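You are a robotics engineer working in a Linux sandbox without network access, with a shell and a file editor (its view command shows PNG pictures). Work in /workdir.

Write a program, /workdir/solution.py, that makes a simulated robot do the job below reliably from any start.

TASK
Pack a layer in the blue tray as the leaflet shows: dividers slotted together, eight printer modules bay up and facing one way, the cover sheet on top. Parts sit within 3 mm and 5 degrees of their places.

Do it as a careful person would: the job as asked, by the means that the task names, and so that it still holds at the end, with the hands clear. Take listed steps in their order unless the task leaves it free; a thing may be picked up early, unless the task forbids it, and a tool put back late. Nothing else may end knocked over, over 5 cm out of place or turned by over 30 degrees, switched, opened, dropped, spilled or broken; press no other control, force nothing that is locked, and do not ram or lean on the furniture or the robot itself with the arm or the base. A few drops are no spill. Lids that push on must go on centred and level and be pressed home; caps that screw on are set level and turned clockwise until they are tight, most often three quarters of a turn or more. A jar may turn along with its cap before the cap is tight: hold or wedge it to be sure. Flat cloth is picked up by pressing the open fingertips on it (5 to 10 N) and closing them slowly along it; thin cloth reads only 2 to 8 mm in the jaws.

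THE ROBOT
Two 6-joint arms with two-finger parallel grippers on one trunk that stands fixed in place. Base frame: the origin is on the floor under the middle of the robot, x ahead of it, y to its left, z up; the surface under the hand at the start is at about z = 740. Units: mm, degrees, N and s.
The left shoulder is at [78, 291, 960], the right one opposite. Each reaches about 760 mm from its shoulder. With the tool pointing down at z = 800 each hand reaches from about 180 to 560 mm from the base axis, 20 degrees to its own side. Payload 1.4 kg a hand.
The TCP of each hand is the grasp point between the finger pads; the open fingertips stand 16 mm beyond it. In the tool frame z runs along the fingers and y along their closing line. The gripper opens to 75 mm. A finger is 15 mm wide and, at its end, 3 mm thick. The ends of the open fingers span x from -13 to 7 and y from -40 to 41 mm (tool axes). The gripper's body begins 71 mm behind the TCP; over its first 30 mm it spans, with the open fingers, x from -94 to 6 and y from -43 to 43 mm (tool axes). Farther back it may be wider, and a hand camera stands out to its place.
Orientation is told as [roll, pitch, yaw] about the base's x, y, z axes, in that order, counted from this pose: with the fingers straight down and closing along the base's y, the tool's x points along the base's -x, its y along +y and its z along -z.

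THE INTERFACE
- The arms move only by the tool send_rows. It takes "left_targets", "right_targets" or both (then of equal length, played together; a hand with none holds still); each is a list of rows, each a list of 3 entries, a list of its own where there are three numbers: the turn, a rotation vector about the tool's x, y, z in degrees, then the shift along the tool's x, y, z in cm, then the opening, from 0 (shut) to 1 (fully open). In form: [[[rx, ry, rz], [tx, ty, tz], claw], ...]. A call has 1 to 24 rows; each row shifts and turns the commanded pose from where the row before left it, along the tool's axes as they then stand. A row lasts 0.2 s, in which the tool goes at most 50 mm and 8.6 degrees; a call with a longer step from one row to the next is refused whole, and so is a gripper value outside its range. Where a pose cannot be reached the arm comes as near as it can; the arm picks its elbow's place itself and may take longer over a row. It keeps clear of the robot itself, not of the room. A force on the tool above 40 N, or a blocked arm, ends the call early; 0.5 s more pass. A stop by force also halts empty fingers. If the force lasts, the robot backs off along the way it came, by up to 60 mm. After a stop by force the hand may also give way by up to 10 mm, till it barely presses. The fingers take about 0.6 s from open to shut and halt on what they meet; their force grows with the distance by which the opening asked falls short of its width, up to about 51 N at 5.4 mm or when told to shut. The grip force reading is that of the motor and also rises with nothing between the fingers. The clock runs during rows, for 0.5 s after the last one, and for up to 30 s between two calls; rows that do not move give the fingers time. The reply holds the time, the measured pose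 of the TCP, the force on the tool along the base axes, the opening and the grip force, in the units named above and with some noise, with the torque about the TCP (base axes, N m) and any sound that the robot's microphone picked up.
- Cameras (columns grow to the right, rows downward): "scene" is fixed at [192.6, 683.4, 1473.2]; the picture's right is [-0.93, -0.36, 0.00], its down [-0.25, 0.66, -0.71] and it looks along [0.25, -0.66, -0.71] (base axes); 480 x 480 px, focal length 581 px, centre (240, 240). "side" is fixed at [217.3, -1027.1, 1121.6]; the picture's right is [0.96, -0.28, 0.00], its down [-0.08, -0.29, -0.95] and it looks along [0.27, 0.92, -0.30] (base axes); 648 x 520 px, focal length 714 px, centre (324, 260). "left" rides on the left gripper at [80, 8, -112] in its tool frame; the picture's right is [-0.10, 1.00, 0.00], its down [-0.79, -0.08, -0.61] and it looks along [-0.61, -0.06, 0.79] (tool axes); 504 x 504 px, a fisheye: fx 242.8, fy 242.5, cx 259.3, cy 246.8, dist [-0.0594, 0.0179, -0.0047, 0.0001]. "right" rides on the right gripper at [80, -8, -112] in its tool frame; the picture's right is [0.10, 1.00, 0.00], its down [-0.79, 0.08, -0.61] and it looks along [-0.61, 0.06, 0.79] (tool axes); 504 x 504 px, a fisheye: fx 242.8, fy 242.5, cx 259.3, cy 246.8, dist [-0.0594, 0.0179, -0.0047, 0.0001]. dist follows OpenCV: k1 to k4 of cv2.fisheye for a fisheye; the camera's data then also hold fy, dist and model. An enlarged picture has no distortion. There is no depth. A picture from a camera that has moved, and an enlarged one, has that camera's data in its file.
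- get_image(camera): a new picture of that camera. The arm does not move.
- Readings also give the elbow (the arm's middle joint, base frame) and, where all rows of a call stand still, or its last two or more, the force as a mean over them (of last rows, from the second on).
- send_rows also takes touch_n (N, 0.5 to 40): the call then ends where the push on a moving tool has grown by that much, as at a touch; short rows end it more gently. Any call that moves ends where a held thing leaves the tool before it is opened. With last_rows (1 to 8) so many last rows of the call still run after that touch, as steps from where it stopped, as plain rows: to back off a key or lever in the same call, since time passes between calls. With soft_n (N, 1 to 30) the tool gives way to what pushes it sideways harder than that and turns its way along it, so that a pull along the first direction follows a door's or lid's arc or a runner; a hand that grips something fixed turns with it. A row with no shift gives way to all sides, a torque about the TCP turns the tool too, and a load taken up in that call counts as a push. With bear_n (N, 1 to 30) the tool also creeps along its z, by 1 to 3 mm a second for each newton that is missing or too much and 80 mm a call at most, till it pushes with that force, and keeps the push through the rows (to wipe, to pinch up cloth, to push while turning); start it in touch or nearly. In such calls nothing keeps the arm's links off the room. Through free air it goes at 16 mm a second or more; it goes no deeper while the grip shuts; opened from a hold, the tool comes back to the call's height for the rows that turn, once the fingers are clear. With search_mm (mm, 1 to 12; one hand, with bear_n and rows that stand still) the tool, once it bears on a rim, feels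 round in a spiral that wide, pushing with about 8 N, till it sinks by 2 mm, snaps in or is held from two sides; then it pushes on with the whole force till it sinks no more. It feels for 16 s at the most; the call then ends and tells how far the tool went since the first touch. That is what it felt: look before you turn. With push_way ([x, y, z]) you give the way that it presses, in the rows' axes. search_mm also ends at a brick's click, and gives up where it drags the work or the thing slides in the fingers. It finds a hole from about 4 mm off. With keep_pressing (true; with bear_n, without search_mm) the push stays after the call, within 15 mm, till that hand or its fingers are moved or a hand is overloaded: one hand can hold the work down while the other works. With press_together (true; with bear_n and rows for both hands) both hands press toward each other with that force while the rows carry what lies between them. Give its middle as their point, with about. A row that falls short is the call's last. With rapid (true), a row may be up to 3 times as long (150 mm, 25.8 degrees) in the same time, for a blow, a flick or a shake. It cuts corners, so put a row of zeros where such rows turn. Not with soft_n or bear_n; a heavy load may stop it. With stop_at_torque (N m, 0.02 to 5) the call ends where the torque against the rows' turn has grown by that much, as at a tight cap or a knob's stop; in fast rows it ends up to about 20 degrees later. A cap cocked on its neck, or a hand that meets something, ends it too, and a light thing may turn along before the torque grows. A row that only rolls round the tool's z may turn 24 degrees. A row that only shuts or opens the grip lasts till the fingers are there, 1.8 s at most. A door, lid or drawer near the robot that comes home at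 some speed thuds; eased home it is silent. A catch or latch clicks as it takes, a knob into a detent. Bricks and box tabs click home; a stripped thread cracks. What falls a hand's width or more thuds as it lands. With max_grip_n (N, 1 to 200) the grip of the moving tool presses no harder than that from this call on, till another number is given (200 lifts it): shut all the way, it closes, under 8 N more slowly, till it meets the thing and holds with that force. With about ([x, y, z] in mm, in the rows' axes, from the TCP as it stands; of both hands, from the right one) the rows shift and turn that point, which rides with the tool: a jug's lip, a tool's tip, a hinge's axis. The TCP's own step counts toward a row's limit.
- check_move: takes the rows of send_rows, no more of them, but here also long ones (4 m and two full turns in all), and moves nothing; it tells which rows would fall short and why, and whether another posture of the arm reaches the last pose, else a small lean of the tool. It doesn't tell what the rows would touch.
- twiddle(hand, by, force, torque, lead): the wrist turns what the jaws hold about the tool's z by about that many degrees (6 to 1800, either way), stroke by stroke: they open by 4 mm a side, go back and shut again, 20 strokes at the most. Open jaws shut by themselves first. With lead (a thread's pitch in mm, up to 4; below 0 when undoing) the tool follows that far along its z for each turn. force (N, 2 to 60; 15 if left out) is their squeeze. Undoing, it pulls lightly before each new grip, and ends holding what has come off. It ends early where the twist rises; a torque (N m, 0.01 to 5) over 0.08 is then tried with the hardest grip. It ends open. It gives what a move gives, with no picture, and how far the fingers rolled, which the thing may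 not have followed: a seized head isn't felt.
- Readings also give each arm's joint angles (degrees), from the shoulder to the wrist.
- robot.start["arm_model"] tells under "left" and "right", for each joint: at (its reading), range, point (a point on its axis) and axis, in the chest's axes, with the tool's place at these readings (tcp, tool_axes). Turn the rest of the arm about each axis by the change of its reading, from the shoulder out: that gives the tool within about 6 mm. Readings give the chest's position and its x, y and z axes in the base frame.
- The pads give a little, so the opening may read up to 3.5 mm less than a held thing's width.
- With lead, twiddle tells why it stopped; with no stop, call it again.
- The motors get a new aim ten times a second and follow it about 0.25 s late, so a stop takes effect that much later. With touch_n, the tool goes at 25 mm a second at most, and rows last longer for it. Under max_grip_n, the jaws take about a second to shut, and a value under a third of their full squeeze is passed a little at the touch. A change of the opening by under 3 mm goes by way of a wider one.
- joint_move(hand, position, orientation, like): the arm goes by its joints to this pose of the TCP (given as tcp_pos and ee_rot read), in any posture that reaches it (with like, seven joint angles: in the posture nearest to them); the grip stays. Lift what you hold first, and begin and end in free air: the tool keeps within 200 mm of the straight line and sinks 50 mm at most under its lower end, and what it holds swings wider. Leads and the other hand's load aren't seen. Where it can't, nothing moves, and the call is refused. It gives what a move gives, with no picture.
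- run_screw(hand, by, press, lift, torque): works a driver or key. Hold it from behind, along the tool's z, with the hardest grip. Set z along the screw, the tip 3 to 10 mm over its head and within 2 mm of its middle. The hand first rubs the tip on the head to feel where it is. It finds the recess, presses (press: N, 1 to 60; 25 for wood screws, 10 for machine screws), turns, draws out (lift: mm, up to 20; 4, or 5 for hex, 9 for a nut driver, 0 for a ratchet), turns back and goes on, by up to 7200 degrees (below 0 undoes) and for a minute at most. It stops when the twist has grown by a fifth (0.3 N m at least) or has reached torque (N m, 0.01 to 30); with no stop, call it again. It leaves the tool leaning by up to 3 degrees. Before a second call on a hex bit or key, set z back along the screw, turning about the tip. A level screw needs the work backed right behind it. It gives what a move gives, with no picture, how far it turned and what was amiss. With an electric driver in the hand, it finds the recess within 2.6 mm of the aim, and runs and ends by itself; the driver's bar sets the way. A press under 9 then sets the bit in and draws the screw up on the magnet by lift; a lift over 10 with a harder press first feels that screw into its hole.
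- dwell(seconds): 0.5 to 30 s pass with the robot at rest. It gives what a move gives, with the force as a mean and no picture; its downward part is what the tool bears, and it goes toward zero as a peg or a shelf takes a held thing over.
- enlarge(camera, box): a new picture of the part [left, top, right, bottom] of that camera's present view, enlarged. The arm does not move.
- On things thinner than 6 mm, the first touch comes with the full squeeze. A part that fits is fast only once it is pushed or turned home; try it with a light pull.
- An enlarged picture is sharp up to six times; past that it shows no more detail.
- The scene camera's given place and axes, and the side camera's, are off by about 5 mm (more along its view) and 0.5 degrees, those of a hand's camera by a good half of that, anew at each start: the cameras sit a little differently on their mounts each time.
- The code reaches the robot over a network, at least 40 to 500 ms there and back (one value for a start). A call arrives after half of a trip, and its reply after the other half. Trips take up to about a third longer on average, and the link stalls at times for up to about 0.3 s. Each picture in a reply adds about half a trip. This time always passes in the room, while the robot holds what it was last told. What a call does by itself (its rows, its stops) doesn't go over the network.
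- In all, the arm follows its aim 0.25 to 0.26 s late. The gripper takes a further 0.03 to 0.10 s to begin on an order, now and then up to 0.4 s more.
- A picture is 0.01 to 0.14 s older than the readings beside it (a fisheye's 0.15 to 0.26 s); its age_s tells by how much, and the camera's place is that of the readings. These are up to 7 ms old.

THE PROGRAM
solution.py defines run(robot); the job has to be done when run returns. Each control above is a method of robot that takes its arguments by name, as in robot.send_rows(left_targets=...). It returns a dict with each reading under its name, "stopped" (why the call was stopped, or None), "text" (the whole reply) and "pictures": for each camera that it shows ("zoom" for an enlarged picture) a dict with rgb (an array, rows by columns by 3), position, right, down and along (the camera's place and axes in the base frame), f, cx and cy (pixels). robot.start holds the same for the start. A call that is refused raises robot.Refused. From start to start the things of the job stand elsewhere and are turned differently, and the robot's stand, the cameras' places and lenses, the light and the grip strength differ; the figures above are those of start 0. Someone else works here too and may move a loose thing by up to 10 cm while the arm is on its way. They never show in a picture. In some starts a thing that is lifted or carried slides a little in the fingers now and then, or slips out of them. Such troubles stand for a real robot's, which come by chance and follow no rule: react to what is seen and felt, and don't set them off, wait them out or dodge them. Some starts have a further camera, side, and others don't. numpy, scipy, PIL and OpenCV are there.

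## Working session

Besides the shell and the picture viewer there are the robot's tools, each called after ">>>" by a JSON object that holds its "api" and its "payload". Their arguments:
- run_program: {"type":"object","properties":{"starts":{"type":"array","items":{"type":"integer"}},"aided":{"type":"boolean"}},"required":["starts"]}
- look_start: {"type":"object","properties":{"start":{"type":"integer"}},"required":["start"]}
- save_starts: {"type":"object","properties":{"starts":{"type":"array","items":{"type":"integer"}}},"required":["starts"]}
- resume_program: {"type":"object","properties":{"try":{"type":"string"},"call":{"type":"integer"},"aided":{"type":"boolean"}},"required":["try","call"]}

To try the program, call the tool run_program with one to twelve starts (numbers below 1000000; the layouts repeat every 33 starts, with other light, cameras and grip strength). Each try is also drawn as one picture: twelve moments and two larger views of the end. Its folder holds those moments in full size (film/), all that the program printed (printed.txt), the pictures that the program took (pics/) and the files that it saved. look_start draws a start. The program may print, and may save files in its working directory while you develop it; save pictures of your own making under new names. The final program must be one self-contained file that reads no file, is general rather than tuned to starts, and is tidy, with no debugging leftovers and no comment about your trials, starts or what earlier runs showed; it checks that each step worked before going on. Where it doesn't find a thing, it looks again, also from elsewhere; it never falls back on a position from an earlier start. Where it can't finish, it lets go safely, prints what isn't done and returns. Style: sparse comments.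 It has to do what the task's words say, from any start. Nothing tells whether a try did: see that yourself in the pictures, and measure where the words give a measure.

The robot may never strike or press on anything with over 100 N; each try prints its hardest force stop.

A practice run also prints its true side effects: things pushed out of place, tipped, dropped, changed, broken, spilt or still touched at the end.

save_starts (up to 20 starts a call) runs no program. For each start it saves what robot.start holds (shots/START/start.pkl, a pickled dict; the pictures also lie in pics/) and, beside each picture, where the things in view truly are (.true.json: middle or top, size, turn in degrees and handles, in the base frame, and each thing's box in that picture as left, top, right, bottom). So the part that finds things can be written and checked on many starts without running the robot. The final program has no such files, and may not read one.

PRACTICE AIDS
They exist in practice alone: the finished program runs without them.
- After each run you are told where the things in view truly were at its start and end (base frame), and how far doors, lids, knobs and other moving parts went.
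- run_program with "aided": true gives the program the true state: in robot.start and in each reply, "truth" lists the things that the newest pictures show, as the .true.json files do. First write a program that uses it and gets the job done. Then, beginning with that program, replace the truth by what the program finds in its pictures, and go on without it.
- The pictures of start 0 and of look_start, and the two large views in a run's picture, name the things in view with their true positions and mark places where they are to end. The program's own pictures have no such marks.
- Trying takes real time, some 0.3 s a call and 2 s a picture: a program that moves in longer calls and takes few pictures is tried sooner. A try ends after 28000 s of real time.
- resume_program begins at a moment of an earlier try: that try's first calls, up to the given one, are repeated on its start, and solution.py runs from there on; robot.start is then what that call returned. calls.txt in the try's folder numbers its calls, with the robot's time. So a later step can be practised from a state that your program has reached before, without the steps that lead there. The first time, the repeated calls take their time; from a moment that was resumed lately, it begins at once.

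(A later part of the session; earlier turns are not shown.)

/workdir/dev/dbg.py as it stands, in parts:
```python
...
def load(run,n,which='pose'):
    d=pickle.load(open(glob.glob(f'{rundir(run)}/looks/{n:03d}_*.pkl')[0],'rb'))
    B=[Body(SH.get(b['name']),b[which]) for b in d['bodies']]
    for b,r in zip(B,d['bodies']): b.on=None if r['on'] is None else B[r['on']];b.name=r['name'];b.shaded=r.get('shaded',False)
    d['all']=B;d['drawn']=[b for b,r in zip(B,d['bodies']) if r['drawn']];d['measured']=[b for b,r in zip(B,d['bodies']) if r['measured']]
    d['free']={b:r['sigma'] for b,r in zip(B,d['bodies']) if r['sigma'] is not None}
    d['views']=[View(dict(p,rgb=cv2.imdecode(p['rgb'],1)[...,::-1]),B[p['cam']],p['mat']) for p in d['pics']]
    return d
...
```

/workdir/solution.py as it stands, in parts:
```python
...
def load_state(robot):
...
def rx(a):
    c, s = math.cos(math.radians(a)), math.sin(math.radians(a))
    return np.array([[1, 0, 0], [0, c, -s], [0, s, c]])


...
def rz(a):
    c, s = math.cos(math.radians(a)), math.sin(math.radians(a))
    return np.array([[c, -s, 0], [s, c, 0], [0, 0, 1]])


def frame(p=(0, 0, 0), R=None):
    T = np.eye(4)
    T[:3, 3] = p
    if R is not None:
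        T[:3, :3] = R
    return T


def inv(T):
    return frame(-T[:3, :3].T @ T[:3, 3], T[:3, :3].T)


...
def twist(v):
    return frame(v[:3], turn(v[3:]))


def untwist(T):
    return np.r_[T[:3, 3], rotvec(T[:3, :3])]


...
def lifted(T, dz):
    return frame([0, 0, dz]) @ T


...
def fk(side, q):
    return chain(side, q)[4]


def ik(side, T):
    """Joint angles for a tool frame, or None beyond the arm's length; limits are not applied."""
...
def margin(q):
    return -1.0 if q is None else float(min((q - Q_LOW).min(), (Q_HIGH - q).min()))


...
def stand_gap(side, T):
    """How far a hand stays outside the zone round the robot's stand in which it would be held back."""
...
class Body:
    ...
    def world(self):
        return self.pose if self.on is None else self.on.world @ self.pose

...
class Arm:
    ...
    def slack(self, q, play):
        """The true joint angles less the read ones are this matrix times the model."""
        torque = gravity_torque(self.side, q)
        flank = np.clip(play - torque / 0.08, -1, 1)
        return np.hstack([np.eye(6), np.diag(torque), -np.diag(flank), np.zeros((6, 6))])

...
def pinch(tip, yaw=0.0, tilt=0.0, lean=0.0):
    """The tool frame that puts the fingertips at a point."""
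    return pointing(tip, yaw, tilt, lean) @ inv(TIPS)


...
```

```bash
cd /workdir; cat dev/job.py; cat build.py
```

```text
from modules import *  # dev

COVER_SEAT, COVER_TOP = frame([0, 0, 37]), TABLE + 38
COVER_IN_HAND = (1.0, 1.0, 1.5, 2, 2, 1)


def cover_grips():
    """Pinches of the bridge between the holes, or else of the strip between a hole and a long edge."""
    spots = [(0, 0, 90, 24, 0)] + [(x, y, 0, 64, 12) for x in (-24, 24) for y in (-44, 44)]
    grips = []
    for (x, y, yaw, width, cost), flip, tilt in itertools.product(spots, (0, 180), range(0, 36, 5)):
        tool = frame([x, y, 0], rz(yaw + flip)) @ pinch([0.11 * tilt - 2, 0, -2.8 - 0.075 * tilt], 0, tilt)
        grips.append(Grip(tool, tool, width, cost + 0.3 * abs(tilt - 20)))
    return grips


class Job(Modules):
    """The whole job: each step is tried again, after a new look, when it runs into trouble."""

    def __init__(self, robot):
        super().__init__(robot)
        self.cover = None

    def find_cover(self):
        self.cover = Body(COVER, frame([*(self.tray.pose[:2, 3] - [60, 305]), COVER_TOP - 1.5]))
        self.look_for(self.right, self.cover, COVER_TOP, "cover")
        self.things.append(self.cover)
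        note("cover", versus(self.cover, "cover sheet"))  # dev

    def find_fallen_cover(self):
        """Finds the cover again near where it left the fingers, at whatever height and slope."""
        arm, cover = self.right, self.cover
        self.vantage(arm, np.r_[cover.pose[:2, 3], TABLE + 20], 300, 70)
        view = arm.picture()
        guesses = [self.search(arm, view, COVER, TABLE + height, cover.pose[:2, 3], 150)[0][1] for height in (38, 20, 3)]
        if not self.choose([view], cover, guesses, {cover: (10, 10, 10, 5, 5, 3)}, WIDE, 0.5, 0.85):
            raise Trouble("the cover was not found")
        self.things.append(cover)

    def cover_seat(self, held):
        """The half turn of the cover on the tray that the arm does best, and its comfort there."""
        seats = [COVER_SEAT @ frame(R=rz(a)) for a in (0, 180)]
        ends = [self.tray.pose @ seat @ held for seat in seats]
        rooms = [comfort(self.right, T, self.right.above(T)) for T in ends]
        return seats[int(np.argmax(rooms))], max(rooms)

    def plan_cover(self):
        arm, best = self.right, (np.inf, None)
        for grip in cover_grips():
            T = self.cover.world @ grip.taken
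            room = min(comfort(arm, T, arm.above(T)), self.cover_seat(grip.held)[1])
            cost = grip.cost + 2 * max(12 - room, 0)
            if room > 3.5 and cost < best[0]:
                best = cost, grip
        if best[1] is None:
            raise Trouble("the cover is out of reach")
        return best[1]

    def pick_cover(self):
        arm, cover = self.right, self.cover
        cover.put_on(None)
        if cover not in self.things:
            self.find_fallen_cover()
        for _ in range(4):
            grip, before = self.plan_cover(), cover.pose
            arm.jaws(grip.thickness + 21)
            arm.travel(arm.above(cover.pose @ grip.taken, 55))
            if not self.relocate(arm, cover, cover.pose[2, 3] + 1.5):
                self.look_for(arm, cover, cover.pose[2, 3] + 1.5, "cover")
            elif np.linalg.norm(untwist(inv(before) @ cover.pose)) < 12:
                break
        else:
            raise Trouble("the cover does not stay in view")
        arm.line(lifted(cover.pose @ grip.taken, 14))
        self.study([arm.picture()], {cover: flat(2, 0.7), arm.hand: HAND_SIGMA}, NEAR)
        T = cover.pose @ grip.taken
        arm.trim(lifted(T, 12), gauge(TIPS, (2, 2, 3, 1.5, 2, 1.5)), 3)
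        arm.line(T, step=5, free=False)
        arm.trim(T, gauge(TIPS, (2, 2.5, 0.9, 1.2, 2, 1.5)), 3, free=False)
        arm.jaws(0)
        note("   gripped", arm.width, untwist(inv(T) @ arm.pose), cover.shares, versus(cover, "cover sheet"))  # dev
        if abs(arm.width - grip.thickness) > 7:
            raise Trouble("the cover was missed")
        arm.grasp(cover, inv(arm.pose) @ cover.pose)
        arm.line(lifted(arm.pose, 15), step=5, free=False)
        if not self.choose([arm.picture()], cover, [cover.pose], {cover: (3, 3, 2, 3, 3, 3)}, NEAR, 0.55):
            arm.put_back()
            raise Trouble("the cover does not sit in the fingers as it should")

    def watch_cover(self, seat, sigma=COVER_IN_HAND, hand=HAND_SIGMA, radii=NEAR):
        """The cover's twist from its seat, as both cameras show it; of the tray it leaves the foot, as a check."""
        tray = self.tray
        tray.shaded = True
        self.study(self.both_views(self.cover), {tray: flat(0.2, 0.06), self.right.hand: hand, self.cover: sigma}, radii)
        tray.shaded = False
        note("   cover", untwist(inv(tray.pose @ seat) @ self.cover.world), self.cover.shares, tray.shares, in_tray("cover sheet"))  # dev
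        if self.cover.score < 0.4 or tray.shares[1] < 0.35:
            raise Trouble("the cover or the tray was lost from sight")
        return untwist(inv(tray.pose @ seat) @ self.cover.world)

    def put_cover(self):
        """Holds the cover aside while the left camera finds the tray, then lays it on."""
        arm, cover = self.right, self.cover
        seat = self.cover_seat(inv(cover.pose))[0]

        def goal(height, aside=0):
            return self.tray.pose @ frame([aside, -0.15 * aside, height]) @ seat @ inv(cover.pose)
        arm.line(arm.above(arm.pose, max(TABLE + 85 - arm.lowest(arm.pose), 1)), free=False)
        waits = [goal(50, aside) for aside in (260, 200, 140)] + [arm.above(arm.taken_at, 50)]
        arm.travel(max(waits, key=lambda T: min(comfort(arm, T), 5)))
        self.post_watcher(self.tray.pose @ seat, 138, [ik(arm.side, goal(height)) for height in (45, 0)])
        arm.travel(goal(45), insist=False)
        self.watch_cover(seat, (2, 2, 2, 5, 5, 2), WATCHER_SIGMA, WIDE)
        arm.line(goal(9), step=8)
        for attempt in range(7):
            miss = self.watch_cover(seat)
            if np.linalg.norm(miss[:2]) < 0.8 + 0.2 * attempt and abs(miss[5]) < 0.8 and miss[2] < 3 + 0.3 * attempt:
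                break
            if attempt > 2:
                arm.line(goal(6), step=4, free=False)
            arm.trim(goal(2), gauge(cover.pose, (0.6, 0.6, 1.0, 0.8, 0.4, 0.4)), 4, free=False)
        arm.release(arm.width + 14, self.tray)
        arm.line(lifted(arm.pose, 15), step=5, free=False)
        arm.line(arm.above(arm.pose, 30), free=False)
        return seat

    def place_cover(self):
        if self.right.held is None:
            self.left.park(False)
            self.pick_cover()
        miss = self.watch_cover(self.put_cover(), (3, 3, 1, 1, 1, 2))
        if np.linalg.norm(miss[:2]) > 2.2 or abs(miss[2]) > 3 or np.linalg.norm(miss[3:]) > 2:
            raise Trouble("the cover does not sit in its place")

    def check_cells(self):
        """Looks at every packed module once more."""
        for x in (82, -82):
            arm = self.overlook(apply(self.tray.pose, box((x - 78, x + 78), (-25, 62), (35,))))
            self.find_tray(arm)
            for index in [i for i in self.packed if CELLS[i][0, 3] * x > 0]:
                self.glance(arm, index, 2.4)

    def recover(self):
        """Frees the arms after a trouble, and looks for what has left the fingers."""
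        for arm in self.arms:
            if not arm.synced:
                arm.sync()
            lost = arm.held if arm.width < 0.7 else None
            if lost:
                arm.release(20)
                self.things.remove(lost)
            elif arm.held is None and arm.claw == 0:
                arm.jaws(arm.width + 12)
            arm.rise()
            if lost and lost.shape is MODULE:
                self.survey([lost.pose[:2, 3]])

    def persist(self, step, *args):
        for attempt in range(8):
            try:
                if attempt:
                    self.recover()
                return step(*args)
            except (Trouble, self.robot.Refused) as trouble:
                reason = str(trouble)
                note("TROUBLE", step.__name__, args, reason)  # dev
                dev_trouble(reason)  # dev
        raise Trouble(reason)

    def withdraw(self):
        """Puts back whatever is held where it was taken, and brings the arms clear."""
        for arm in self.arms:
            if arm.held:
                arm.put_back()
            arm.rise()
        for arm in self.arms:
            arm.park(False)


def run(robot):
    robot = Spy(robot)  # dev
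    job = Job(robot)  # final
    job, first = dev_begin(robot)  # dev
    steps = [("finding the tray", job.calibrate_arms), ("finding the modules", job.survey, (), 3),
             ("finding the cover", job.find_cover), ("finding the dividers", job.find_rack), ("reaching the tray", job.draw_tray)]
    steps += [(f"divider {i + 1}", job.place_divider, i) for i in range(len(SEATS))]
    steps += [(f"module {i + 1}", job.fill_cell, i) for i in range(len(CELLS))]
    steps += [("checking the modules", job.check_cells)]
    steps += [(f"checking module {i + 1}", job.fill_cell, i, 2.7) for i in range(len(CELLS))]
    steps += [("the cover", job.place_cover)]
    for i, (name, *step) in enumerate(steps):
        if i < first or dev_skip(job, i): continue  # dev
        note("STEP", name); save_state(job, i)  # dev
        try:
            job.persist(*step)
        except Trouble as trouble:
            print(f"Not done ({trouble}):", ", ".join(name for name, *_ in steps[i:]))
            break
        except Exception: dev_crash(); break  # dev
    for index in job.packed:
        if not job.sits_well(index):
            print(f"Not done: module {index + 1} sits off its place.")
    _DEV["cap"] = 1e9  # dev
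    try:
        job.persist(job.withdraw)
    except Trouble as trouble:
        print(f"The arms could not be brought clear ({trouble}).")
    dev_end()  # dev
"""python build.py [final] [state=path] [extra=file]"""
import sys,re,base64
final='final' in sys.argv;opt=dict(a.split('=') for a in sys.argv[1:] if '=' in a)
out=[] if final else [open('dev/log.py').read()]
if 'state' in opt: out.append('_STATE = %r\n'%base64.b64encode(open(opt['state'],'rb').read()))
for p in ['kin','vis','shapes','arm','find','eyes','strips','modules','job']+([opt['extra']] if 'extra' in opt else []):
    L=[]
    for l in open(f'dev/{p}.py').read().split('\n'):
        if l.endswith('# dev') and (final or re.match(r'from \w+ import \*',l)): continue
        if l.endswith('  # final'):
            if not final: continue
            l=l[:-9]
        L.append(l)
    out.append('\n'.join(L).strip('\n')+'\n')
open('solution.py','w').write('\n\n'.join(out))
```

```bash
cd /workdir; cat lg tr; for s in 351 361 343; do echo "== $s"; grep -nE "TROUBLE|FORCED|STOPPED|FAR" runs/035_start$s/log.txt | cut -c1-200 | head -40; cat runs/035_start$s/printed.txt | tail -5 | cut -c1-300; done
```

```text
#!/bin/bash
# lg run start from-pattern [n]
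grep -v '^      [A-Z]' runs/0$1_start$2/log.txt | grep -v '] look ' | grep -v nudge | sed -n "/$3/,\$p" | sed 's/  */ /g; s/\[ /[/g; s/ \]/]/g' | cut -c1-${W:-170} | head -${4:-60}
#!/bin/bash
# tr run start call-from call-to
awk -v a=$3 -v b=$4 '/^\[[0-9]+ /{n=substr($1,2)+0} n>=a && n<=b' runs/0$1_start$2/log.txt | grep -v '^      [A-Z]' | grep -v '] look ' | grep -v '^left_\|^right_\|^chest\|^right joints\|^left joints' | sed 's/  */ /g; s/\[ /[/g; s/ \]/]/g' | cut -c1-${W:-210}
== 351
524:[212 374] TROUBLE place_divider (3,) a divider is out of reach
529:[215 377] TROUBLE place_divider (3,) a divider is out of reach
534:[218 381] TROUBLE place_divider (3,) a divider is out of reach
539:[221 385] TROUBLE place_divider (3,) a divider is out of reach
544:[224 389] TROUBLE place_divider (3,) a divider is out of reach
549:[227 392] TROUBLE place_divider (3,) a divider is out of reach
554:[230 396] TROUBLE place_divider (3,) a divider is out of reach
559:[233 400] TROUBLE place_divider (3,) a divider is out of reach
Not done (a divider is out of reach): divider 4, module 1, module 2, module 3, module 4, module 5, module 6, module 7, module 8, checking the modules, checking module 1, checking module 2, checking module 3, checking module 4, checking module 5, checking module 6, checking module 7, checking module 
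t 404 wall 746 troubles 8  D [0.  1.  0.3] P [] C []
== 361
642:[264 440] FORCED MODULE right [350.92  67.94 842.26]
643:[264 444] STOPPED forced drop
644:[264 444] TROUBLE fill_cell (1,) the right arm was stopped: forced drop
1937:[318 578] TROUBLE fill_cell (1,) a module was not where it had been
1950:[331 610] FORCED MODULE right [412.89 -74.02 803.16]
1951:[331 615] STOPPED forced drop
1952:[331 615] TROUBLE fill_cell (1,) the right arm was stopped: forced drop
2907:[504 928] TROUBLE fill_cell (5,) a module was not where it had been
3021:[588 1093] TROUBLE fill_cell (7,) a place is out of the left arm's reach
3022:[588 1093] TROUBLE fill_cell (7,) a place is out of the left arm's reach
3023:[588 1093] TROUBLE fill_cell (7,) a place is out of the left arm's reach
3024:[588 1093] TROUBLE fill_cell (7,) a place is out of the left arm's reach
3025:[588 1093] TROUBLE fill_cell (7,) a place is out of the left arm's reach
3026:[588 1093] TROUBLE fill_cell (7,) a place is out of the left arm's reach
3027:[588 1093] TROUBLE fill_cell (7,) a place is out of the left arm's reach
3028:[588 1093] TROUBLE fill_cell (7,) a place is out of the left arm's reach
3029:[588 1093] TROUBLE withdraw () a place is out of the left arm's reach
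3030:[588 1093] TROUBLE withdraw () a place is out of the left arm's reach
3031:[588 1093] TROUBLE withdraw () a place is out of the left arm's reach
3032:[588 1093] TROUBLE withdraw () a place is out of the left arm's reach
3033:[588 1093] TROUBLE withdraw () a place is out of the left arm's reach
3034:[588 1093] TROUBLE withdraw () a place is out of the left arm's reach
3035:[588 1093] TROUBLE withdraw () a place is out of the left arm's reach
3036:[588 1093] TROUBLE withdraw () a place is out of the left arm's reach
Not done (a place is out of the left arm's reach): module 8, checking the modules, checking module 1, checking module 2, checking module 3, checking module 4, checking module 5, checking module 6, checking module 7, checking module 8, the cover
The arms could not be brought clear (a place is out of the left arm's reach).
t 1093 wall 1962 troubles 20  D [1.  0.  0.6 0.8] P [0.5 0.6 1.4 0.6 0.2 1.3 1.5] C []
== 343
859:[369 568] FORCED MODULE right [504.6  -56.46 783.81]
860:[369 571] STOPPED forced drop
861:[369 571] TROUBLE fill_cell (2,) the right arm was stopped: forced drop
1772:[422 701] TROUBLE fill_cell (2,) a module was missed
1929:[545 890] FORCED MODULE left [603.58 123.26 832.02]
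1930:[545 894] STOPPED forced drop
1931:[545 894] TROUBLE fill_cell (5,) the left arm was stopped: forced drop
3922:[655 1192] TROUBLE fill_cell (5,) a module was not where it had been
4620:[699 1302] TROUBLE fill_cell (5,) a module was not where it had been
6004:[862 1694] TROUBLE fill_cell (7,) no module can be brought to its cell
    if _DEV['clock'] > _DEV['cap'] or _time.time() - _DEV['t0'] > _DEV['cap'] * 2.1: raise RuntimeError('dev cap')
                                                                                     ^^^^^^^^^^^^^^^^^^^^^^^^^^^^^
RuntimeError: dev cap

t 1819 wall 3294 troubles 6  D [0.  0.  0.9 0.9] P [1.5 2.3 5.1 0.3 0.5 0.9 1.4] C []
```

```bash
cd /workdir; cat dev/log.py; cat dev/x29.py; cat dev/plan0.py; cat dev/mock.py
```

```text
import pickle, os, time as _time
import numpy as np, cv2
np.set_printoptions(precision=2, suppress=True, linewidth=200)
_DEV = dict(n=0, robot=None, calls=0, clock=0, t0=_time.time(), truth=None, cap=2300, troubles=[])
def note(*a):
    with open('log.txt', 'a') as f:
        print('[%d %.0f]' % (_DEV['calls'], _DEV['clock']), *[round(x, 2) if isinstance(x, float) else x for x in a], file=f)
class Spy:
    def __init__(s, r): s._r = r; _DEV['start'] = r.start; s.start = r.start; s.Refused = r.Refused; _DEV['truth'] = r.start.get('truth')
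    def __getattr__(s, k):
        f = getattr(s._r, k)
        def call(**a):
            if _DEV['clock'] > _DEV['cap'] or _time.time() - _DEV['t0'] > _DEV['cap'] * 2.1: raise RuntimeError('dev cap')
            _DEV['calls'] += 1
            r = forced(f, a) if k == 'send_rows' and _DROPS else f(**a); _DEV['clock'] = r.get('clock', _DEV['clock'])
            if r.get('truth'): _DEV['truth'] = r['truth']
            if 'sound' in r.get('text', '').lower() or 'thud' in r.get('text', '') : note('SOUND', [l for l in r['text'].splitlines() if 'sound' in l.lower() or 'thud' in l])
            return r
        return call
_DROPS = {}
def forced(f, a):
    """practice only: lets go of what is carried, to try the recovery"""
    job = _DEV.get('job'); (key, rows), = a.items(); arm = job and getattr(job, key[:-8])
    if not arm or not arm.held: return f(**a)
    rng = _DEV.setdefault('rng', np.random.default_rng(int(abs(_DEV['start']['left_tcp_pos'][0] * 1000 + _DEV['start']['right_tcp_pos'][1] * 77))))
    if _DEV.get('grasp') is not arm.taken_at:
        name = NAMES[id(arm.held.shape)]; p, most, span = _DROPS.get(name, (0, 0, (0, 1))); done = _DEV.setdefault('dropped', {})
        _DEV['grasp'] = arm.taken_at; _DEV['drop'] = _DEV['clock'] + rng.uniform(*span) if rng.random() < p and done.get(name, 0) < most else 1e9
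    k = max(int((_DEV['drop'] - _DEV['clock']) / 0.2), 0)
    if k < 1e6 and arm.held.shape is MODULE and _DROPS.get('over_tray'):
        T, over = arm.pose, []
        for i, r in enumerate(rows):
            T = T @ frame(np.array(r[1]) * 10, turn(r[0])); x, y, z = apply(inv(job.tray.pose) @ T, arm.held.pose[:3, 3])
            if abs(x) < 185 and abs(y) < 90 and z > 60: over.append(i)
        k = max(over[rng.integers(min(len(over), 4))] - 1, 0) if over else 1e9
    if k >= len(rows): return f(**a)
    name = NAMES[id(arm.held.shape)]; _DEV['dropped'][name] = _DEV['dropped'].get(name, 0) + 1; _DEV['drop'] = 1e9; still = [[0, 0, 0], [0, 0, 0]]
    f(**{key: rows[:k] + [r[:2] + [(arm.width + 14) / 75] for r in (rows[k:] + [still, still])[:3]]})
    r = dict(f(**{key: [still + [0.0]]})); _DEV['calls'] += 1; r['stopped'] = 'forced drop'; r['text'] = 'forced drop'
    note('FORCED', name, arm.side, arm.pose[:3, 3]); return r
def keep(tag, views, bodies, before, free, measured, radii, **state):
    os.makedirs('looks', exist_ok=True); _DEV['n'] += 1
    allb = []
    for b in list(bodies) + [v.camera for v in views] + list(free):
        for c in b.lineage():
            if c not in allb: allb.append(c)
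    pics = [dict(v.pic, cam=allb.index(v.camera), mat=v.mat, rgb=cv2.imencode('.jpg', np.asarray(v.pic['rgb'])[..., ::-1], [1, 98, cv2.IMWRITE_JPEG_SAMPLING_FACTOR, cv2.IMWRITE_JPEG_SAMPLING_FACTOR_444])[1]) for v in views]
    B = [dict(name=NAMES.get(id(b.shape)), pose=b.pose, before=before.get(b, b.pose), on=allb.index(b.on) if b.on else None, sigma=free.get(b), measured=b in measured, shaded=b.shaded, drawn=b in bodies) for b in allb]
    pickle.dump(dict(tag=tag, pics=pics, bodies=B, radii=radii, truth=_DEV['truth'], call=_DEV['calls'], **state), open('looks/%03d_%s.pkl' % (_DEV['n'], tag), 'wb'))
    return _DEV['n']
def trace(*a):
    with open('moves.pkl', 'ab') as f: pickle.dump(a, f)
def truths(name): return [t for t in _DEV['truth'] or [] if name in t['name']]
def _T(t): return frame(t['centre'], rz(t['yaw']))
def versus(b, name):
    ts = truths(name)
    if not ts: return ''
    W = b.world; t = min(ts, key=lambda t: np.linalg.norm(W[:3, 3] - t['centre']))
    return 'vs truth %s yaw %.1f tilt %s' % (W[:3, 3] - t['centre'], (yaw_of(W) - t['yaw'] + 90) % 180 - 90, t['tilt'])
def in_tray(name):
    tr = truths('layer tray')
    if not tr: return ''
    T = frame(np.subtract(tr[0]['centre'], [0, 0, 11]), rz(tr[0]['yaw'] % 180 - 180))
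    return ' '.join('%s/%d/%d' % (apply(inv(T), t['centre']).round(0), wrap(t['yaw'] - yaw_of(T)), t['tilt']) for t in truths(name) if np.all(np.abs(apply(inv(T), t['centre'])[:2]) < (175, 80)))
def dev_trouble(r): _DEV['troubles'].append(r)
def dev_end():
    tr = truths('layer tray'); txt = ''
    if tr:
        y0 = tr[0]['yaw'] % 180 - 180; ds = [t for t in truths('divider') if np.linalg.norm(np.subtract(t['centre'], tr[0]['centre'])) < 90]
        y0 += np.clip(np.mean([0] + [(t['yaw'] - y0 + 45) % 90 - 45 for t in ds]), -0.5, 0.5)
        T = frame(np.subtract(tr[0]['centre'], [0, 0, 11]), rz(y0))
        for name, places in (('divider', SEATS), ('printer', [frame([0, 0.4, 0]) @ c for c in CELLS]), ('cover sheet', [COVER_SEAT])):
            e = [min(np.linalg.norm(apply(inv(T), t['centre']) - P[:3, 3]) for P in places) for t in truths(name)]
            txt += ' %s %s' % (name[0].upper(), np.array([x for x in e if x < 40]).round(1))
    print('t %d wall %d troubles %d' % (_DEV['clock'], _time.time() - _DEV['t0'], len(_DEV['troubles'])), txt)
_STATE = None
def save_state(job, i):
    table = []; ids = {}
    def enc(o):
        if isinstance(o, Shape): return ('@shape', NAMES[id(o)])
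        if o is job.robot: return ('@robot',)
        if isinstance(o, View): return ('@view', o.mat)
        if isinstance(o, (Body, Arm, Scene, Floor)):
            if id(o) not in ids:
                ids[id(o)] = k = len(table); table.append(None)
                table[k] = (type(o).__name__, {a: enc(v) for a, v in vars(o).items() if a != 'reply'})
            return ('@obj', ids[id(o)])
        if isinstance(o, set): return ('@set', [enc(v) for v in o])
        if isinstance(o, (list, tuple)): return [enc(v) for v in o]
        if isinstance(o, dict): return {k: enc(v) for k, v in o.items()}
        return o
    enc(job); os.makedirs('states', exist_ok=True)
    import zlib
    lens = {a.side: {k: v for k, v in a.lens.pic.items() if k != 'rgb'} for a in job.arms}
    open('states/%02d_call%d.z' % (i, _DEV['calls']), 'wb').write(zlib.compress(pickle.dumps((i, table, lens))))
def load_state(robot):
    import zlib, base64
    i, table, lens = pickle.loads(zlib.decompress(base64.b64decode(_STATE)))
    objs = [object.__new__(globals()[n]) for n, _ in table]
    shapes = {v: next(o for o in list(globals().values()) + list(FINGERS.values()) if id(o) == k) for k, v in NAMES.items()}
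    def dec(o):
        if isinstance(o, tuple) and o[0] == '@set': return {dec(v) for v in o[1]}
        if isinstance(o, tuple): return shapes[o[1]] if o[0] == '@shape' else robot if o[0] == '@robot' else o[1] if o[0] == '@view' else objs[o[1]]
        if isinstance(o, list): return [dec(v) for v in o]
        if isinstance(o, dict): return {k: dec(v) for k, v in o.items()}
        return o
    for o, (_, d) in zip(objs, table): vars(o).update({k: dec(v) for k, v in d.items()})
    for a in objs[0].arms: a.lens = View(dict(lens[a.side], rgb=np.zeros((504, 504, 3))), a.camera, a.lens)
    return objs[0], i
def dev_begin(robot):
    job, i = load_state(robot) if _STATE else (Job(robot), 0)
    _DEV['job'] = job
    return job, i
def dev_crash():
    import traceback; note(traceback.format_exc()); print('CRASH', traceback.format_exc()[-300:])
def dev_skip(job, i): return False

def dev_tag():
    import sys
    f = sys._getframe(1)
    while f.f_code.co_name in ('study', 'choose', 'watch_divider'): f = f.f_back
    return f.f_code.co_name
_DROPS.update(MODULE=(0.25, 2, (2.5, 9)), over_tray=True)
_DEV['cap'] = 1800
"""Runs the planners on the true layouts, without a robot."""
import sys,time,pickle;sys.path.insert(0,'/workdir/dev')
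from layouts import layout
from job import *
import log,os
os.chdir('/tmp')
class R: pass
def scene(s,cls=Modules):
    r=R();r.start=pickle.load(open(f'/workdir/shots/{s}/start.pkl','rb'));S=cls(r);L=layout(s)
    t=L('layer tray')[0];S.tray=Body(TRAY,facing(frame([*t['centre'][:2],TABLE],rz(t['yaw'])),[1,0]))
    t=L('long div')[0];T=facing(frame([*t['centre'][:2],TABLE],rz(t['yaw'])),[1,0])
    S.rack=Body(RACK,T@frame([0,-45,0]));S.rack_home=S.rack.pose[:3,3]
    t=L('cover sheet')[0];S.cover=Body(COVER,frame(t['centre'],rz(t['yaw'])))
    S.things=[S.tray,S.rack,S.cover]+[Body(SHORT if i else LONG, frame([0, 45 - 30 * i, 16]), S.rack) for i in range(4)]
    S.things+=[Body(MODULE,frame(t['centre'],rz(t['yaw'])@rx(-t['tilt']*(t['tilt']>15)))) for t in L('printer module') if t['centre'][1]>-300]
    S.floor.bare[:,int((S.rack.pose[0,3]-65+50)/5):]=1
    return S
if __name__=='__main__':
  for s in map(int,sys.argv[1:]):
    t0=time.time();S=scene(s,Job);strips=S.things[3:7]
    way=(root('right')-S.tray.pose[:3,3])*[1,1,0];way/=np.linalg.norm(way)
    pull=next((d for d in range(0,36,5) if S.plan_divider(strips[0],SEATS[0],pull=d*way)[0]>20),36)
    S.tray.pose=frame(pull*way)@S.tray.pose
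    out=['pull %d'%pull]
    for i,b in enumerate(strips):
        m,g,lean=S.plan_divider(b,SEATS[i]);out.append('%.0f/%d'%(m,lean));b.pose,b.on=SEATS[i],S.tray
        if i in(1,2):
            sh=S.needed_shove();S.rack.pose=frame([sh,0,0])@S.rack.pose
            if sh:out.append('shove %d'%sh)
    for i in range(8):
        for k in range(4):
            try: m,p=S.plan_move(i)
            except Trouble as e: out.append('FAIL %s %s'%(e,[b.world[:2,3].round() for b in S.loose]));break
            lean=np.linalg.norm(rotvec((inv(m.grip.held)@m.grip.taken)[:3,:3]))
            out.append('%s%s%s%.0f%s'%(m.arm.side[0],'C' if p.on else 'r',{3.5:'p',15:'h',1.6:'l'}[m.grip.thickness],m.cost,'^%d'%round(lean) if lean>1 else ''))
            m.module.pose,m.module.on=p.pose,p.on
            if p.on: S.packed[i]=m.module;break
        else: out.append('LOOP')
        if i not in S.packed: break
    import eyes
    def fake(*a):
        if a[0]=='overlook': out.append('%s%.0f'%(a[1][0],a[2]))
    eyes.note=fake;out.append('|')
    for a in S.arms: a.travel=lambda *a:None
    try:
        for i in (0,3,7): S.overlook(S.packed[i].corners[1::2])
        for x in (82,-82): S.overlook(apply(S.tray.pose, box((x - 78, x + 78), (-25, 62), (35,))))
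    except Exception as e: out.append('FAIL %s'%e)
    g=S.plan_cover();seat=S.cover_seat(g.held)[0]
    out.append('cover %d %s'%(g.thickness,[round(comfort(S.right,S.tray.pose@frame([a,-.15*a,50])@seat@g.held)) for a in(260,200,140,0)]))
    print(s,*out,'%.0fs'%(time.time()-t0),flush=True)
"""Kinematic stand-in for the robot with ray-cast pictures; catches coding errors only."""
import sys,pickle,os;sys.path.insert(0,'/workdir/dev');sys.path.insert(0,'/workdir')
import numpy as np,cv2,importlib
import solution as S
from layouts import layout
COL=np.array([[61,120,133],[110,140,200],[45,45,48],[200,165,120],[230,230,230],[70,70,70]],np.float32)
HOLLOW=S.Shape([(S.box((31*s,34.5*s),(-29,25),(-16,11)),2) for s in(-1,1)]+[(S.box((-31,31),(-29,-27.4),(-5,11)),2),(S.box((-31,31),(11,24.6),(-8,13.7)),2)],5)
class Refused(Exception):pass
class Mock:
    Refused=Refused
    def __init__(s,n):
        s.start=pickle.load(open(f'/workdir/shots/{n}/start.pkl','rb'));L=layout(n);s.B=[]
        s.q={k:S.read_joints(k,s.start) for k in('left','right')};s.w={'left':75.,'right':75.};s.t=0;s.held={}
        s.T={k:S.fk(k,q) for k,q in s.q.items()}
        for name,sh,dz in(('layer tray',S.TRAY,-11),('long div',S.LONG,0),('short div',S.SHORT,0),('printer module',S.MODULE,0),('cover sheet',S.COVER,.5)):
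            for t in L(name): s.B.append([sh,S.frame(np.add(t['centre'],[0,0,dz]),S.rz(t['yaw'])@S.rx(-t['tilt']))])
        t=L('long div')[0];s.B.append([S.RACK,S.facing(S.frame([*t['centre'][:2],740],S.rz(t['yaw'])),[1,0])@S.frame([0,-45,0])])
    def true(s,k):
        q=s.q[k];return S.fk(k,q+np.hstack([np.eye(6),np.diag(S.gravity_torque(k,q)),np.zeros((6,12))])@S.MODEL_MEAN)
    def reply(s):
        r=dict(stopped=None,text='',clock=s.t,pictures={})
        for k,q in s.q.items():
            T=S.fk(k,q);g=-1. if k=='left' else 1.
            r[k+'_tcp_pos']=T[:3,3];r[k+'_ee_rot']=S.Rotation.from_matrix(T[:3,:3]@S.DOWN).as_euler('xyz',degrees=True)
            r[k+'_joint angles']=[g*q[0],q[1],0,q[2],q[3],90-g*q[4],-g*q[5]];r[k+'_width']=s.w[k];r[k+'_force']=[0,0,0];r[k+'_grasp_force']=0
        return r
    def joint_move(s,hand,position,orientation):
        s.T[hand]=S.rpy_frame(position,orientation);return s.reply()
    def send_rows(s,**a):
        for k in('left','right'):
            for r,t,c in a.get(k+'_targets',[]):
                s.T[k]=s.T[k]@S.frame(np.array(t)*10,S.turn(r));aim=S.ik(k,s.T[k]);s.t+=.2
                if aim is None: print('mock: aim out of reach');continue
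                s.q[k]=np.clip(s.q[k],aim-S.FRICTION,aim+S.FRICTION);H=s.true(k)
                if k in s.held:
                    b,G,w=s.held[k];b[1]=H@G
                    if c*75>w: del s.held[k]
                if k not in s.held:
                    w0,s.w[k]=s.w[k],c*75
                    if c*75<w0:
                        ys=np.arange(-w0/2,w0/2,.25);P=S.apply(H,[(x,y,z) for y in ys for x in(-4,4) for z in(11,12.5)])
                        for b in s.B:
                            i=((HOLLOW if b[0] is S.MODULE else b[0]).distance(S.apply(S.inv(b[1]),P))<0).reshape(-1,4).any(1)
                            if i.any() and np.ptp(ys[i])+.25>c*75:
                                s.w[k]=np.ptp(ys[i])+.25;s.held[k]=(b,S.frame([0,-(ys[i].max()+ys[i].min())/2,0])@S.inv(H)@b[1],s.w[k]);break
        s.t+=.6;return s.reply()
    def render(s,k,pic):
        v=S.View(dict(pic,rgb=np.zeros((504,504,3))),None);g=np.stack(np.meshgrid(np.arange(504),np.arange(504)),-1).reshape(-1,2)
        C=S.inv(s.true(k)@S.MOUNTS[k]);P=[(sh,C@T) for sh,T in s.B]+[(S.FINGERS[i],C@s.true(j)@S.frame([0,i*s.w[j]/2,0])) for i in(-1,1) for j in s.q]
        R=v.rays(g);dep,m=S.cast_all(P,R);z=S.apply(S.inv(C),R*np.minimum(dep,1e4)[:,None])[:,2];col=COL[m]*np.where((m==1)&(z<760.8),.7,1)[:,None];pic['rgb']=cv2.GaussianBlur(col.reshape(504,504,3).astype(np.float32),(0,0),.8).astype(np.uint8);return pic
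    def get_image(s,camera):
        r=s.reply();r['pictures'][camera]=s.render(camera,dict(s.start['pictures'][camera]));return r
    def enlarge(s,camera,box):
        p=s.start['pictures'][camera];v=S.View(p,None);d=v.rays(np.array([[box[0],(box[1]+box[3])/2],[box[2],(box[1]+box[3])/2]]));x=d[:,:2]/d[:,2:]
        f=504/(x[1,0]-x[0,0]);r=s.reply();r['pictures']['zoom']=s.render(camera,dict(f=f,cx=-x[0,0]*f,cy=252-x[:,1].mean()*f));return r
if __name__=='__main__':
    d='/workdir/runs/mock_start'+sys.argv[1];os.system(f'rm -rf {d};mkdir -p {d}');os.chdir(d);m=Mock(int(sys.argv[1]))
    def skip(job,i):
        if 5<=i<=8:
            b=[b for b in job.things if b.on is job.rack][0];t=min((t for t in m.B if t[0] is b.shape),key=lambda t:np.linalg.norm(t[1][:3,3]-b.world[:3,3]))
            b.pose,b.on=S.SEATS[i-5],job.tray;t[1]=S.facing(m.B[0][1],[1,0])@b.pose;return True
        if 9<=i<9+int(sys.argv[2]):
            b=job.loose[0];t=min((t for t in m.B if t[0] is b.shape),key=lambda t:np.linalg.norm(t[1][:3,3]-b.world[:3,3]))
            b.pose,b.on=S.CELLS[i-9],job.tray;t[1]=S.facing(m.B[0][1],[1,0])@b.pose;job.packed[i-9]=b;return True
    S.dev_skip=skip;S.run(m);print('time',m.t)
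```

```bash
cd /workdir; ./tr 35 361 570 590 | head -40; echo; grep -nE "rack|slide|gripped|STEP div|pull" runs/035_start351/log.txt | cut -c1-200 | head -50; tail -12 runs/035_start361/calls.txt | cut -c1-250; ls runs/035_start361/states runs/035_start351/states
```

```text
[570 1056] watch [0.37 -0.54 0.06 0.09 -0.3 -0.57] in hand [-0.02 -0.06 -0.17 0.37 -0.18 -0.01] [0.76 0.9 0.98] [0.87 0.92 0.82]
[570 1056] tips 3.86 1.5
[576 1064] bay 0.45475593
[576 1064] packed 6 [0.21 -0.55 -0.23 0.07 -0.26 -0.56] moved [0. 0.] [0.76 0.9 0.98] [41. -36. 20.]/0/0 [123. -36. 20.]/0/0 [124. 33. 20.]/-1/0 [-123. 36. 20.]/0/0 [41. 35. 20.]/0/0 [-40. -36. 20.]/-1/0 [-42. 
[576 1064] overlook right 70.23 190.39 [6.91 26.99 102.41 45.74 5.07 -26.46]
[582 1076] packed 6 [0.36 -0.68 0.04 0.14 0.04 -0.83] moved [0 0] [0.95 0.98 0.96] [41. -36. 20.]/0/0 [123. -36. 20.]/0/0 [124. 33. 20.]/-1/0 [-123. 36. 20.]/0/0 [41. 35. 20.]/0/0 [-40. -36. 20.]/-1/0 [-42. 35.
[582 1076] STEP module 8
[582 1076] MOVE 7 left relay 6.59 [177.3 126.58 760.85] -21.44 grip 3.5 2.5 [355. -5. 756.5]
[585 1086] lift -2.79
[585 1086] at module [-2.62 -0.67 -1.87 -7.74 -6.2 1.3] [0.68 0.86 0.88] vs truth [-15.61 0.74 1.32] yaw 1.1 tilt 5
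[588 1093] gripped 3.6 [1.48 2.48 -0.26 -0.21 0.61 0.13]
[588 1093] TROUBLE fill_cell (7,) a place is out of the left arm's reach
[588 1093] TROUBLE fill_cell (7,) a place is out of the left arm's reach
[588 1093] TROUBLE fill_cell (7,) a place is out of the left arm's reach
[588 1093] TROUBLE fill_cell (7,) a place is out of the left arm's reach
[588 1093] TROUBLE fill_cell (7,) a place is out of the left arm's reach
[588 1093] TROUBLE fill_cell (7,) a place is out of the left arm's reach
[588 1093] TROUBLE fill_cell (7,) a place is out of the left arm's reach
[588 1093] TROUBLE fill_cell (7,) a place is out of the left arm's reach
[588 1093] TROUBLE withdraw () a place is out of the left arm's reach
[588 1093] TROUBLE withdraw () a place is out of the left arm's reach
[588 1093] TROUBLE withdraw () a place is out of the left arm's reach
[588 1093] TROUBLE withdraw () a place is out of the left arm's reach
[588 1093] TROUBLE withdraw () a place is out of the left arm's reach
[588 1093] TROUBLE withdraw () a place is out of the left arm's reach
[588 1093] TROUBLE withdraw () a place is out of the left arm's reach
[588 1093] TROUBLE withdraw () a place is out of the left arm's reach

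289:[67 146] rack vs truth [-11.15  -0.51  -6.  ] yaw 0.5 tilt 0
291:[67 146] pull 0
292:[67 146] STEP divider 1
300:[75 161] gripped 2.0 0 [-0.03 -0.51 -0.67  0.18  0.26  0.1 ]
371:[112 209] STEP divider 2
380:[123 229] gripped 2.4 -5 [-0.41 -0.86 -0.15  0.02  0.12 -0.04]
381:[124 234] slide [41.  0.  0.] [ 3.69  1.3  -0.  ]
449:[162 291] STEP divider 3
457:[172 311] gripped 1.9 0 [ 1.13 -0.2   0.1  -0.08 -0.02  0.24]
458:[173 313] slide [3.69 0.   0.  ] [ 1.39  1.03 -0.  ]
519:[207 364] STEP divider 4
577 1072.6 s send_rows
578 1073.7 s send_rows
579 1076.4 s send_rows
580 1077.0 s get_image
581 1078.2 s get_image
582 1078.4 s enlarge
583 1082.2 s send_rows
584 1086.3 s send_rows
585 1086.9 s enlarge
586 1090.2 s send_rows
587 1092.1 s send_rows
588 1093.2 s send_rows
runs/035_start351/states:
00_call0.z
01_call40.z
02_call63.z
03_call65.z
04_call67.z
05_call67.z
06_call112.z
07_call162.z
08_call207.z

runs/035_start361/states:
00_call0.z
01_call40.z
02_call59.z
03_call61.z
04_call63.z
05_call63.z
06_call105.z
07_call143.z
08_call183.z
09_call221.z
10_call251.z
11_call389.z
12_call417.z
13_call445.z
14_call490.z
15_call546.z
16_call582.z
```

View /workdir/runs/035_start361/film.png

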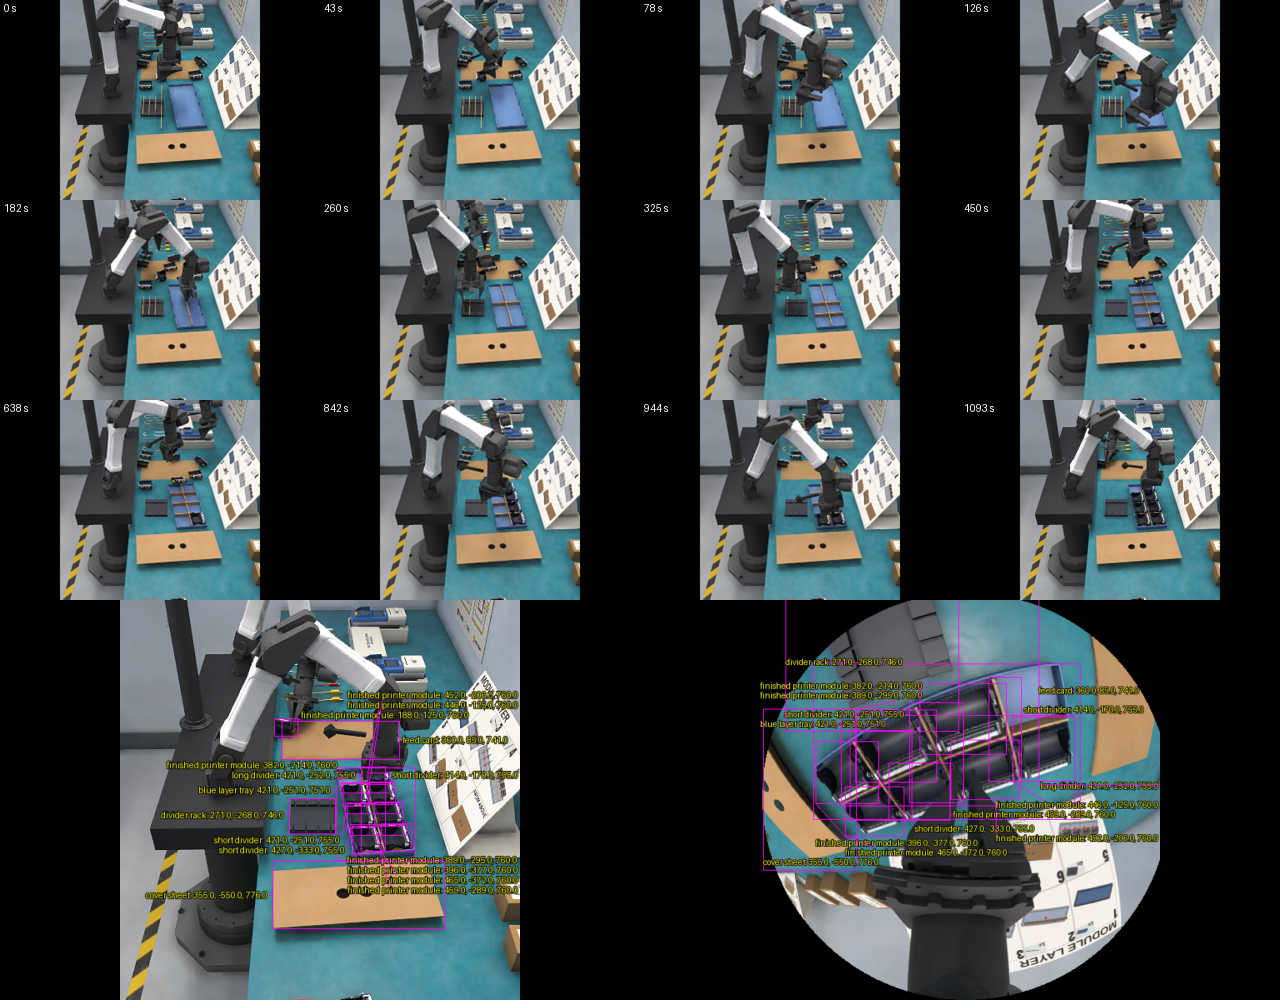

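```bash
cd /workdir; cat > dev/x32.py <<'E'
import sys,pickle,base64,os;sys.path.insert(0,'/workdir/dev');sys.path.insert(0,'/workdir')
import numpy as np
import solution as S
from solution import *
os.chdir('/tmp')
class R: pass
def state(p):
    S._STATE=base64.b64encode(open('/workdir/runs/'+p,'rb').read());return S.load_state(R())[0]
def moves(r):
    f=open(f'/workdir/runs/{r}/moves.pkl','rb');o=[]
    try:
        while 1:o.append(pickle.load(f))
    except EOFError: return o
if __name__=='__main__':
    M=moves('035_start361')
    for m in M[-4:]: print(m[0],m[1],m[2],m[4],m[5],stand_gap('left',fk('left',m[4])),stand_gap('left',fk('left',m[5])))
    q=M[-1][5];T=fk('left',q);print(T)
    for z in (0,5,10,15,30,50): print(z,stand_gap('left',lifted(T,z)),margin(ik('left',lifted(T,z))))
    J=state('035_start351/states/08_call207.z');arm=J.right
    strip=[b for b in J.things if b.on is J.rack][0];print(strip.world,untwist(arm.drift),J.shove_left)
    for x in (-22,22):
      for flip in (0,180):
        for tilt in range(-20,45,10):
            grip=frame(R=rz(flip))@pinch([x,0,1],0,tilt);row=[]
            for lean in (-20,-13,-9,0,9,13,20):
                T=strip.world@frame(R=rx(lean))@grip;o=[]
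                for TT in (T,lifted(T,60)):
                    true=ik('right',inv(arm.drift)@TT@inv(twist(arm.model[18:])));q=true-arm.slack(true,arm.play)@arm.model
                    o.append((margin(q),stand_gap('right',fk('right',q))))
                o=np.array(o);row.append('%4.0f/%4.0f,%4.0f'%(o[:,0].min(),o[0,1],o[1,1]))
            print(x,flip,tilt,*row)
E
OMP_NUM_THREADS=1 python dev/x32.py
```

```text
right 8 True [  6.06  27.65 101.71  45.99   3.64 -31.08] [  6.18  28.16 100.78  46.81   3.73 -31.02] 179.11762614468688 181.3956146133317
left 15 True [-26.46   9.91 143.33  26.48 -25.26  88.01] [-26.4   10.18 143.68  26.08 -25.41  87.88] 13.858264965296087 12.413004273203072
left 2 True [-22.77  13.32 152.95   7.66 -32.59  86.96] [-23.    13.39 153.09   7.31 -32.37  87.1 ] 3.97327429986791 3.432416131179906
left 3 False [-22.77  17.99 153.46   2.5  -32.59  86.96] [-22.74  17.93 153.82   2.43 -33.13  86.7 ] 3.9726337067624513 1.6055476858536792
[[ -0.43  -0.89  -0.13 206.61]
 [ -0.73   0.43  -0.54 100.13]
 [  0.54  -0.13  -0.83 788.79]
 [  0.     0.     0.     1.  ]]
0 1.6055476858536792 21.175348889819503
5 1.6055476858536792 21.308049270335943
10 1.6055476858536792 21.47369853322232
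15 1.6055476858536792 21.671961341585813
30 1.6055476858536792 22.458232054349793
50 3.2789727617625886 23.933834473375242
[[ -0.04   1.    -0.   200.42]
 [ -1.    -0.04  -0.   -73.02]
 [ -0.     0.     1.   756.  ]
 [  0.     0.     0.     1.  ]] [ 1.21  4.56  1.46  0.29 -0.07 -0.05] 1.386280358277105
-22 0 -20  -13/   3,   5  -17/  -4,  -1  -18/  -8,  -5  -22/ -18, -13  -25/ -28, -23  -26/ -32, -27  -28/ -39, -34
-22 0 -10  -15/   6,   9  -19/  -2,   3  -21/  -7,  -1  -25/ -18, -11  -30/ -29, -21  -32/ -33, -26  -35/ -43, -34
-22 0 0  -17/   8,  11  -21/  -1,   5  -24/  -6,   1  -29/ -18,  -9  -35/ -30, -19  -37/ -36, -24  -42/ -48, -33
-22 0 10  -19/   9,  11  -24/   0,   6  -27/  -5,   2  -33/ -17,  -7  -40/ -31, -19  -43/ -39, -24  -48/ -51, -33
-22 0 20  -21/  10,  11  -27/   1,   6  -30/  -5,   2  -37/ -17,  -7  -44/ -30, -18  -48/ -38, -23  -54/ -53, -33
-22 0 30  -24/  10,  11  -30/   1,   5  -33/  -5,   2  -41/ -17,  -8  -49/ -29, -19  -53/ -37, -24  -60/ -52, -33
-22 0 40  -27/   9,  10  -33/   0,   5  -36/  -5,   1  -44/ -17,  -9  -53/ -28, -20  -57/ -36, -25  -60/ -50, -34
-22 180 -20   18/   3,   4   23/  -4,  -2   25/  -8,  -6   29/ -17, -15   33/ -26, -24   34/ -30, -28   36/ -36, -35
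-22 180 -10   27/   6,   7   31/  -2,   2   34/  -6,  -2   39/ -17, -12   43/ -27, -22   42/ -32, -27   38/ -40, -35
-22 180 0   35/   8,   9   40/  -0,   4   43/  -6,   1   39/ -17,  -9   36/ -28, -20   35/ -33, -25   35/ -42, -33
-22 180 10   43/   9,  11   38/   0,   6   35/  -5,   2   30/ -17,  -7   27/ -29, -18   26/ -35, -23   25/ -47, -32
-22 180 20   37/  10,  12   31/   1,   7   28/  -5,   4   23/ -17,  -5   19/ -30, -16   17/ -36, -21   16/ -48, -30
-22 180 30   32/   9,  13   26/   0,   8   23/  -5,   4   16/ -18,  -5   11/ -31, -16   10/ -36, -21    7/ -46, -30
-22 180 40   26/   8,  13   20/  -1,   7   17/  -6,   4   10/ -18,  -6    4/ -31, -16    2/ -36, -21   -2/ -46, -30
22 0 -20   -3/   1,   3   -6/  -6,  -3   -8/ -10,  -6  -12/ -20, -15  -16/ -29, -24  -18/ -34, -28  -21/ -41, -36
22 0 -10   -6/   3,   7  -10/  -4,   1  -12/  -9,  -3  -17/ -20, -12  -23/ -31, -22  -25/ -36, -27  -29/ -45, -35
22 0 0  -10/   6,   8  -14/  -3,   3  -17/  -8,  -1  -23/ -20, -11  -29/ -32, -21  -32/ -39, -26  -37/ -50, -35
22 0 10  -14/   7,   9  -18/  -2,   3  -21/  -8,   0  -28/ -20,  -9  -35/ -34, -20  -39/ -41, -26  -45/ -54, -35
22 0 20  -17/   7,   9  -22/  -2,   3  -26/  -7,  -0  -33/ -20,  -9  -41/ -33, -20  -45/ -41, -25  -52/ -55, -35
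22 0 30  -20/   7,   8  -26/  -2,   3  -30/  -7,  -1  -38/ -20, -10  -46/ -32, -21  -50/ -39, -26  -58/ -54, -35
22 0 40  -24/   6,   7  -30/  -3,   2  -34/  -8,  -1  -42/ -19, -11  -51/ -31, -22  -55/ -38, -27  -61/ -53, -36
22 180 -20   13/   6,   7   17/  -1,   1   19/  -5,  -3   23/ -14, -12   27/ -23, -21   28/ -27, -25   30/ -34, -32
22 180 -10   23/   9,  10   27/   1,   4   30/  -4,   0   35/ -14,  -9   39/ -24, -19   40/ -29, -24   36/ -37, -32
22 180 0   32/  11,  12   37/   2,   7   40/  -3,   3   45/ -14,  -7   43/ -26, -17   41/ -31, -22   37/ -39, -31
22 180 10   42/  12,  14   44/   3,   8   42/  -3,   5   38/ -15,  -5   35/ -27, -16   35/ -32, -21   34/ -44, -30
22 180 20   42/  12,  15   37/   3,   9   35/  -3,   6   31/ -15,  -3   27/ -28, -14   27/ -33, -19   26/ -45, -29
22 180 30   37/  12,  15   32/   2,  10   29/  -3,   6   24/ -16,  -3   21/ -28, -14   19/ -34, -19   16/ -45, -28
22 180 40   30/  10,  15   25/   1,   9   23/  -4,   6   17/ -16,  -4   12/ -29, -15   10/ -34, -20    7/ -44, -29
```

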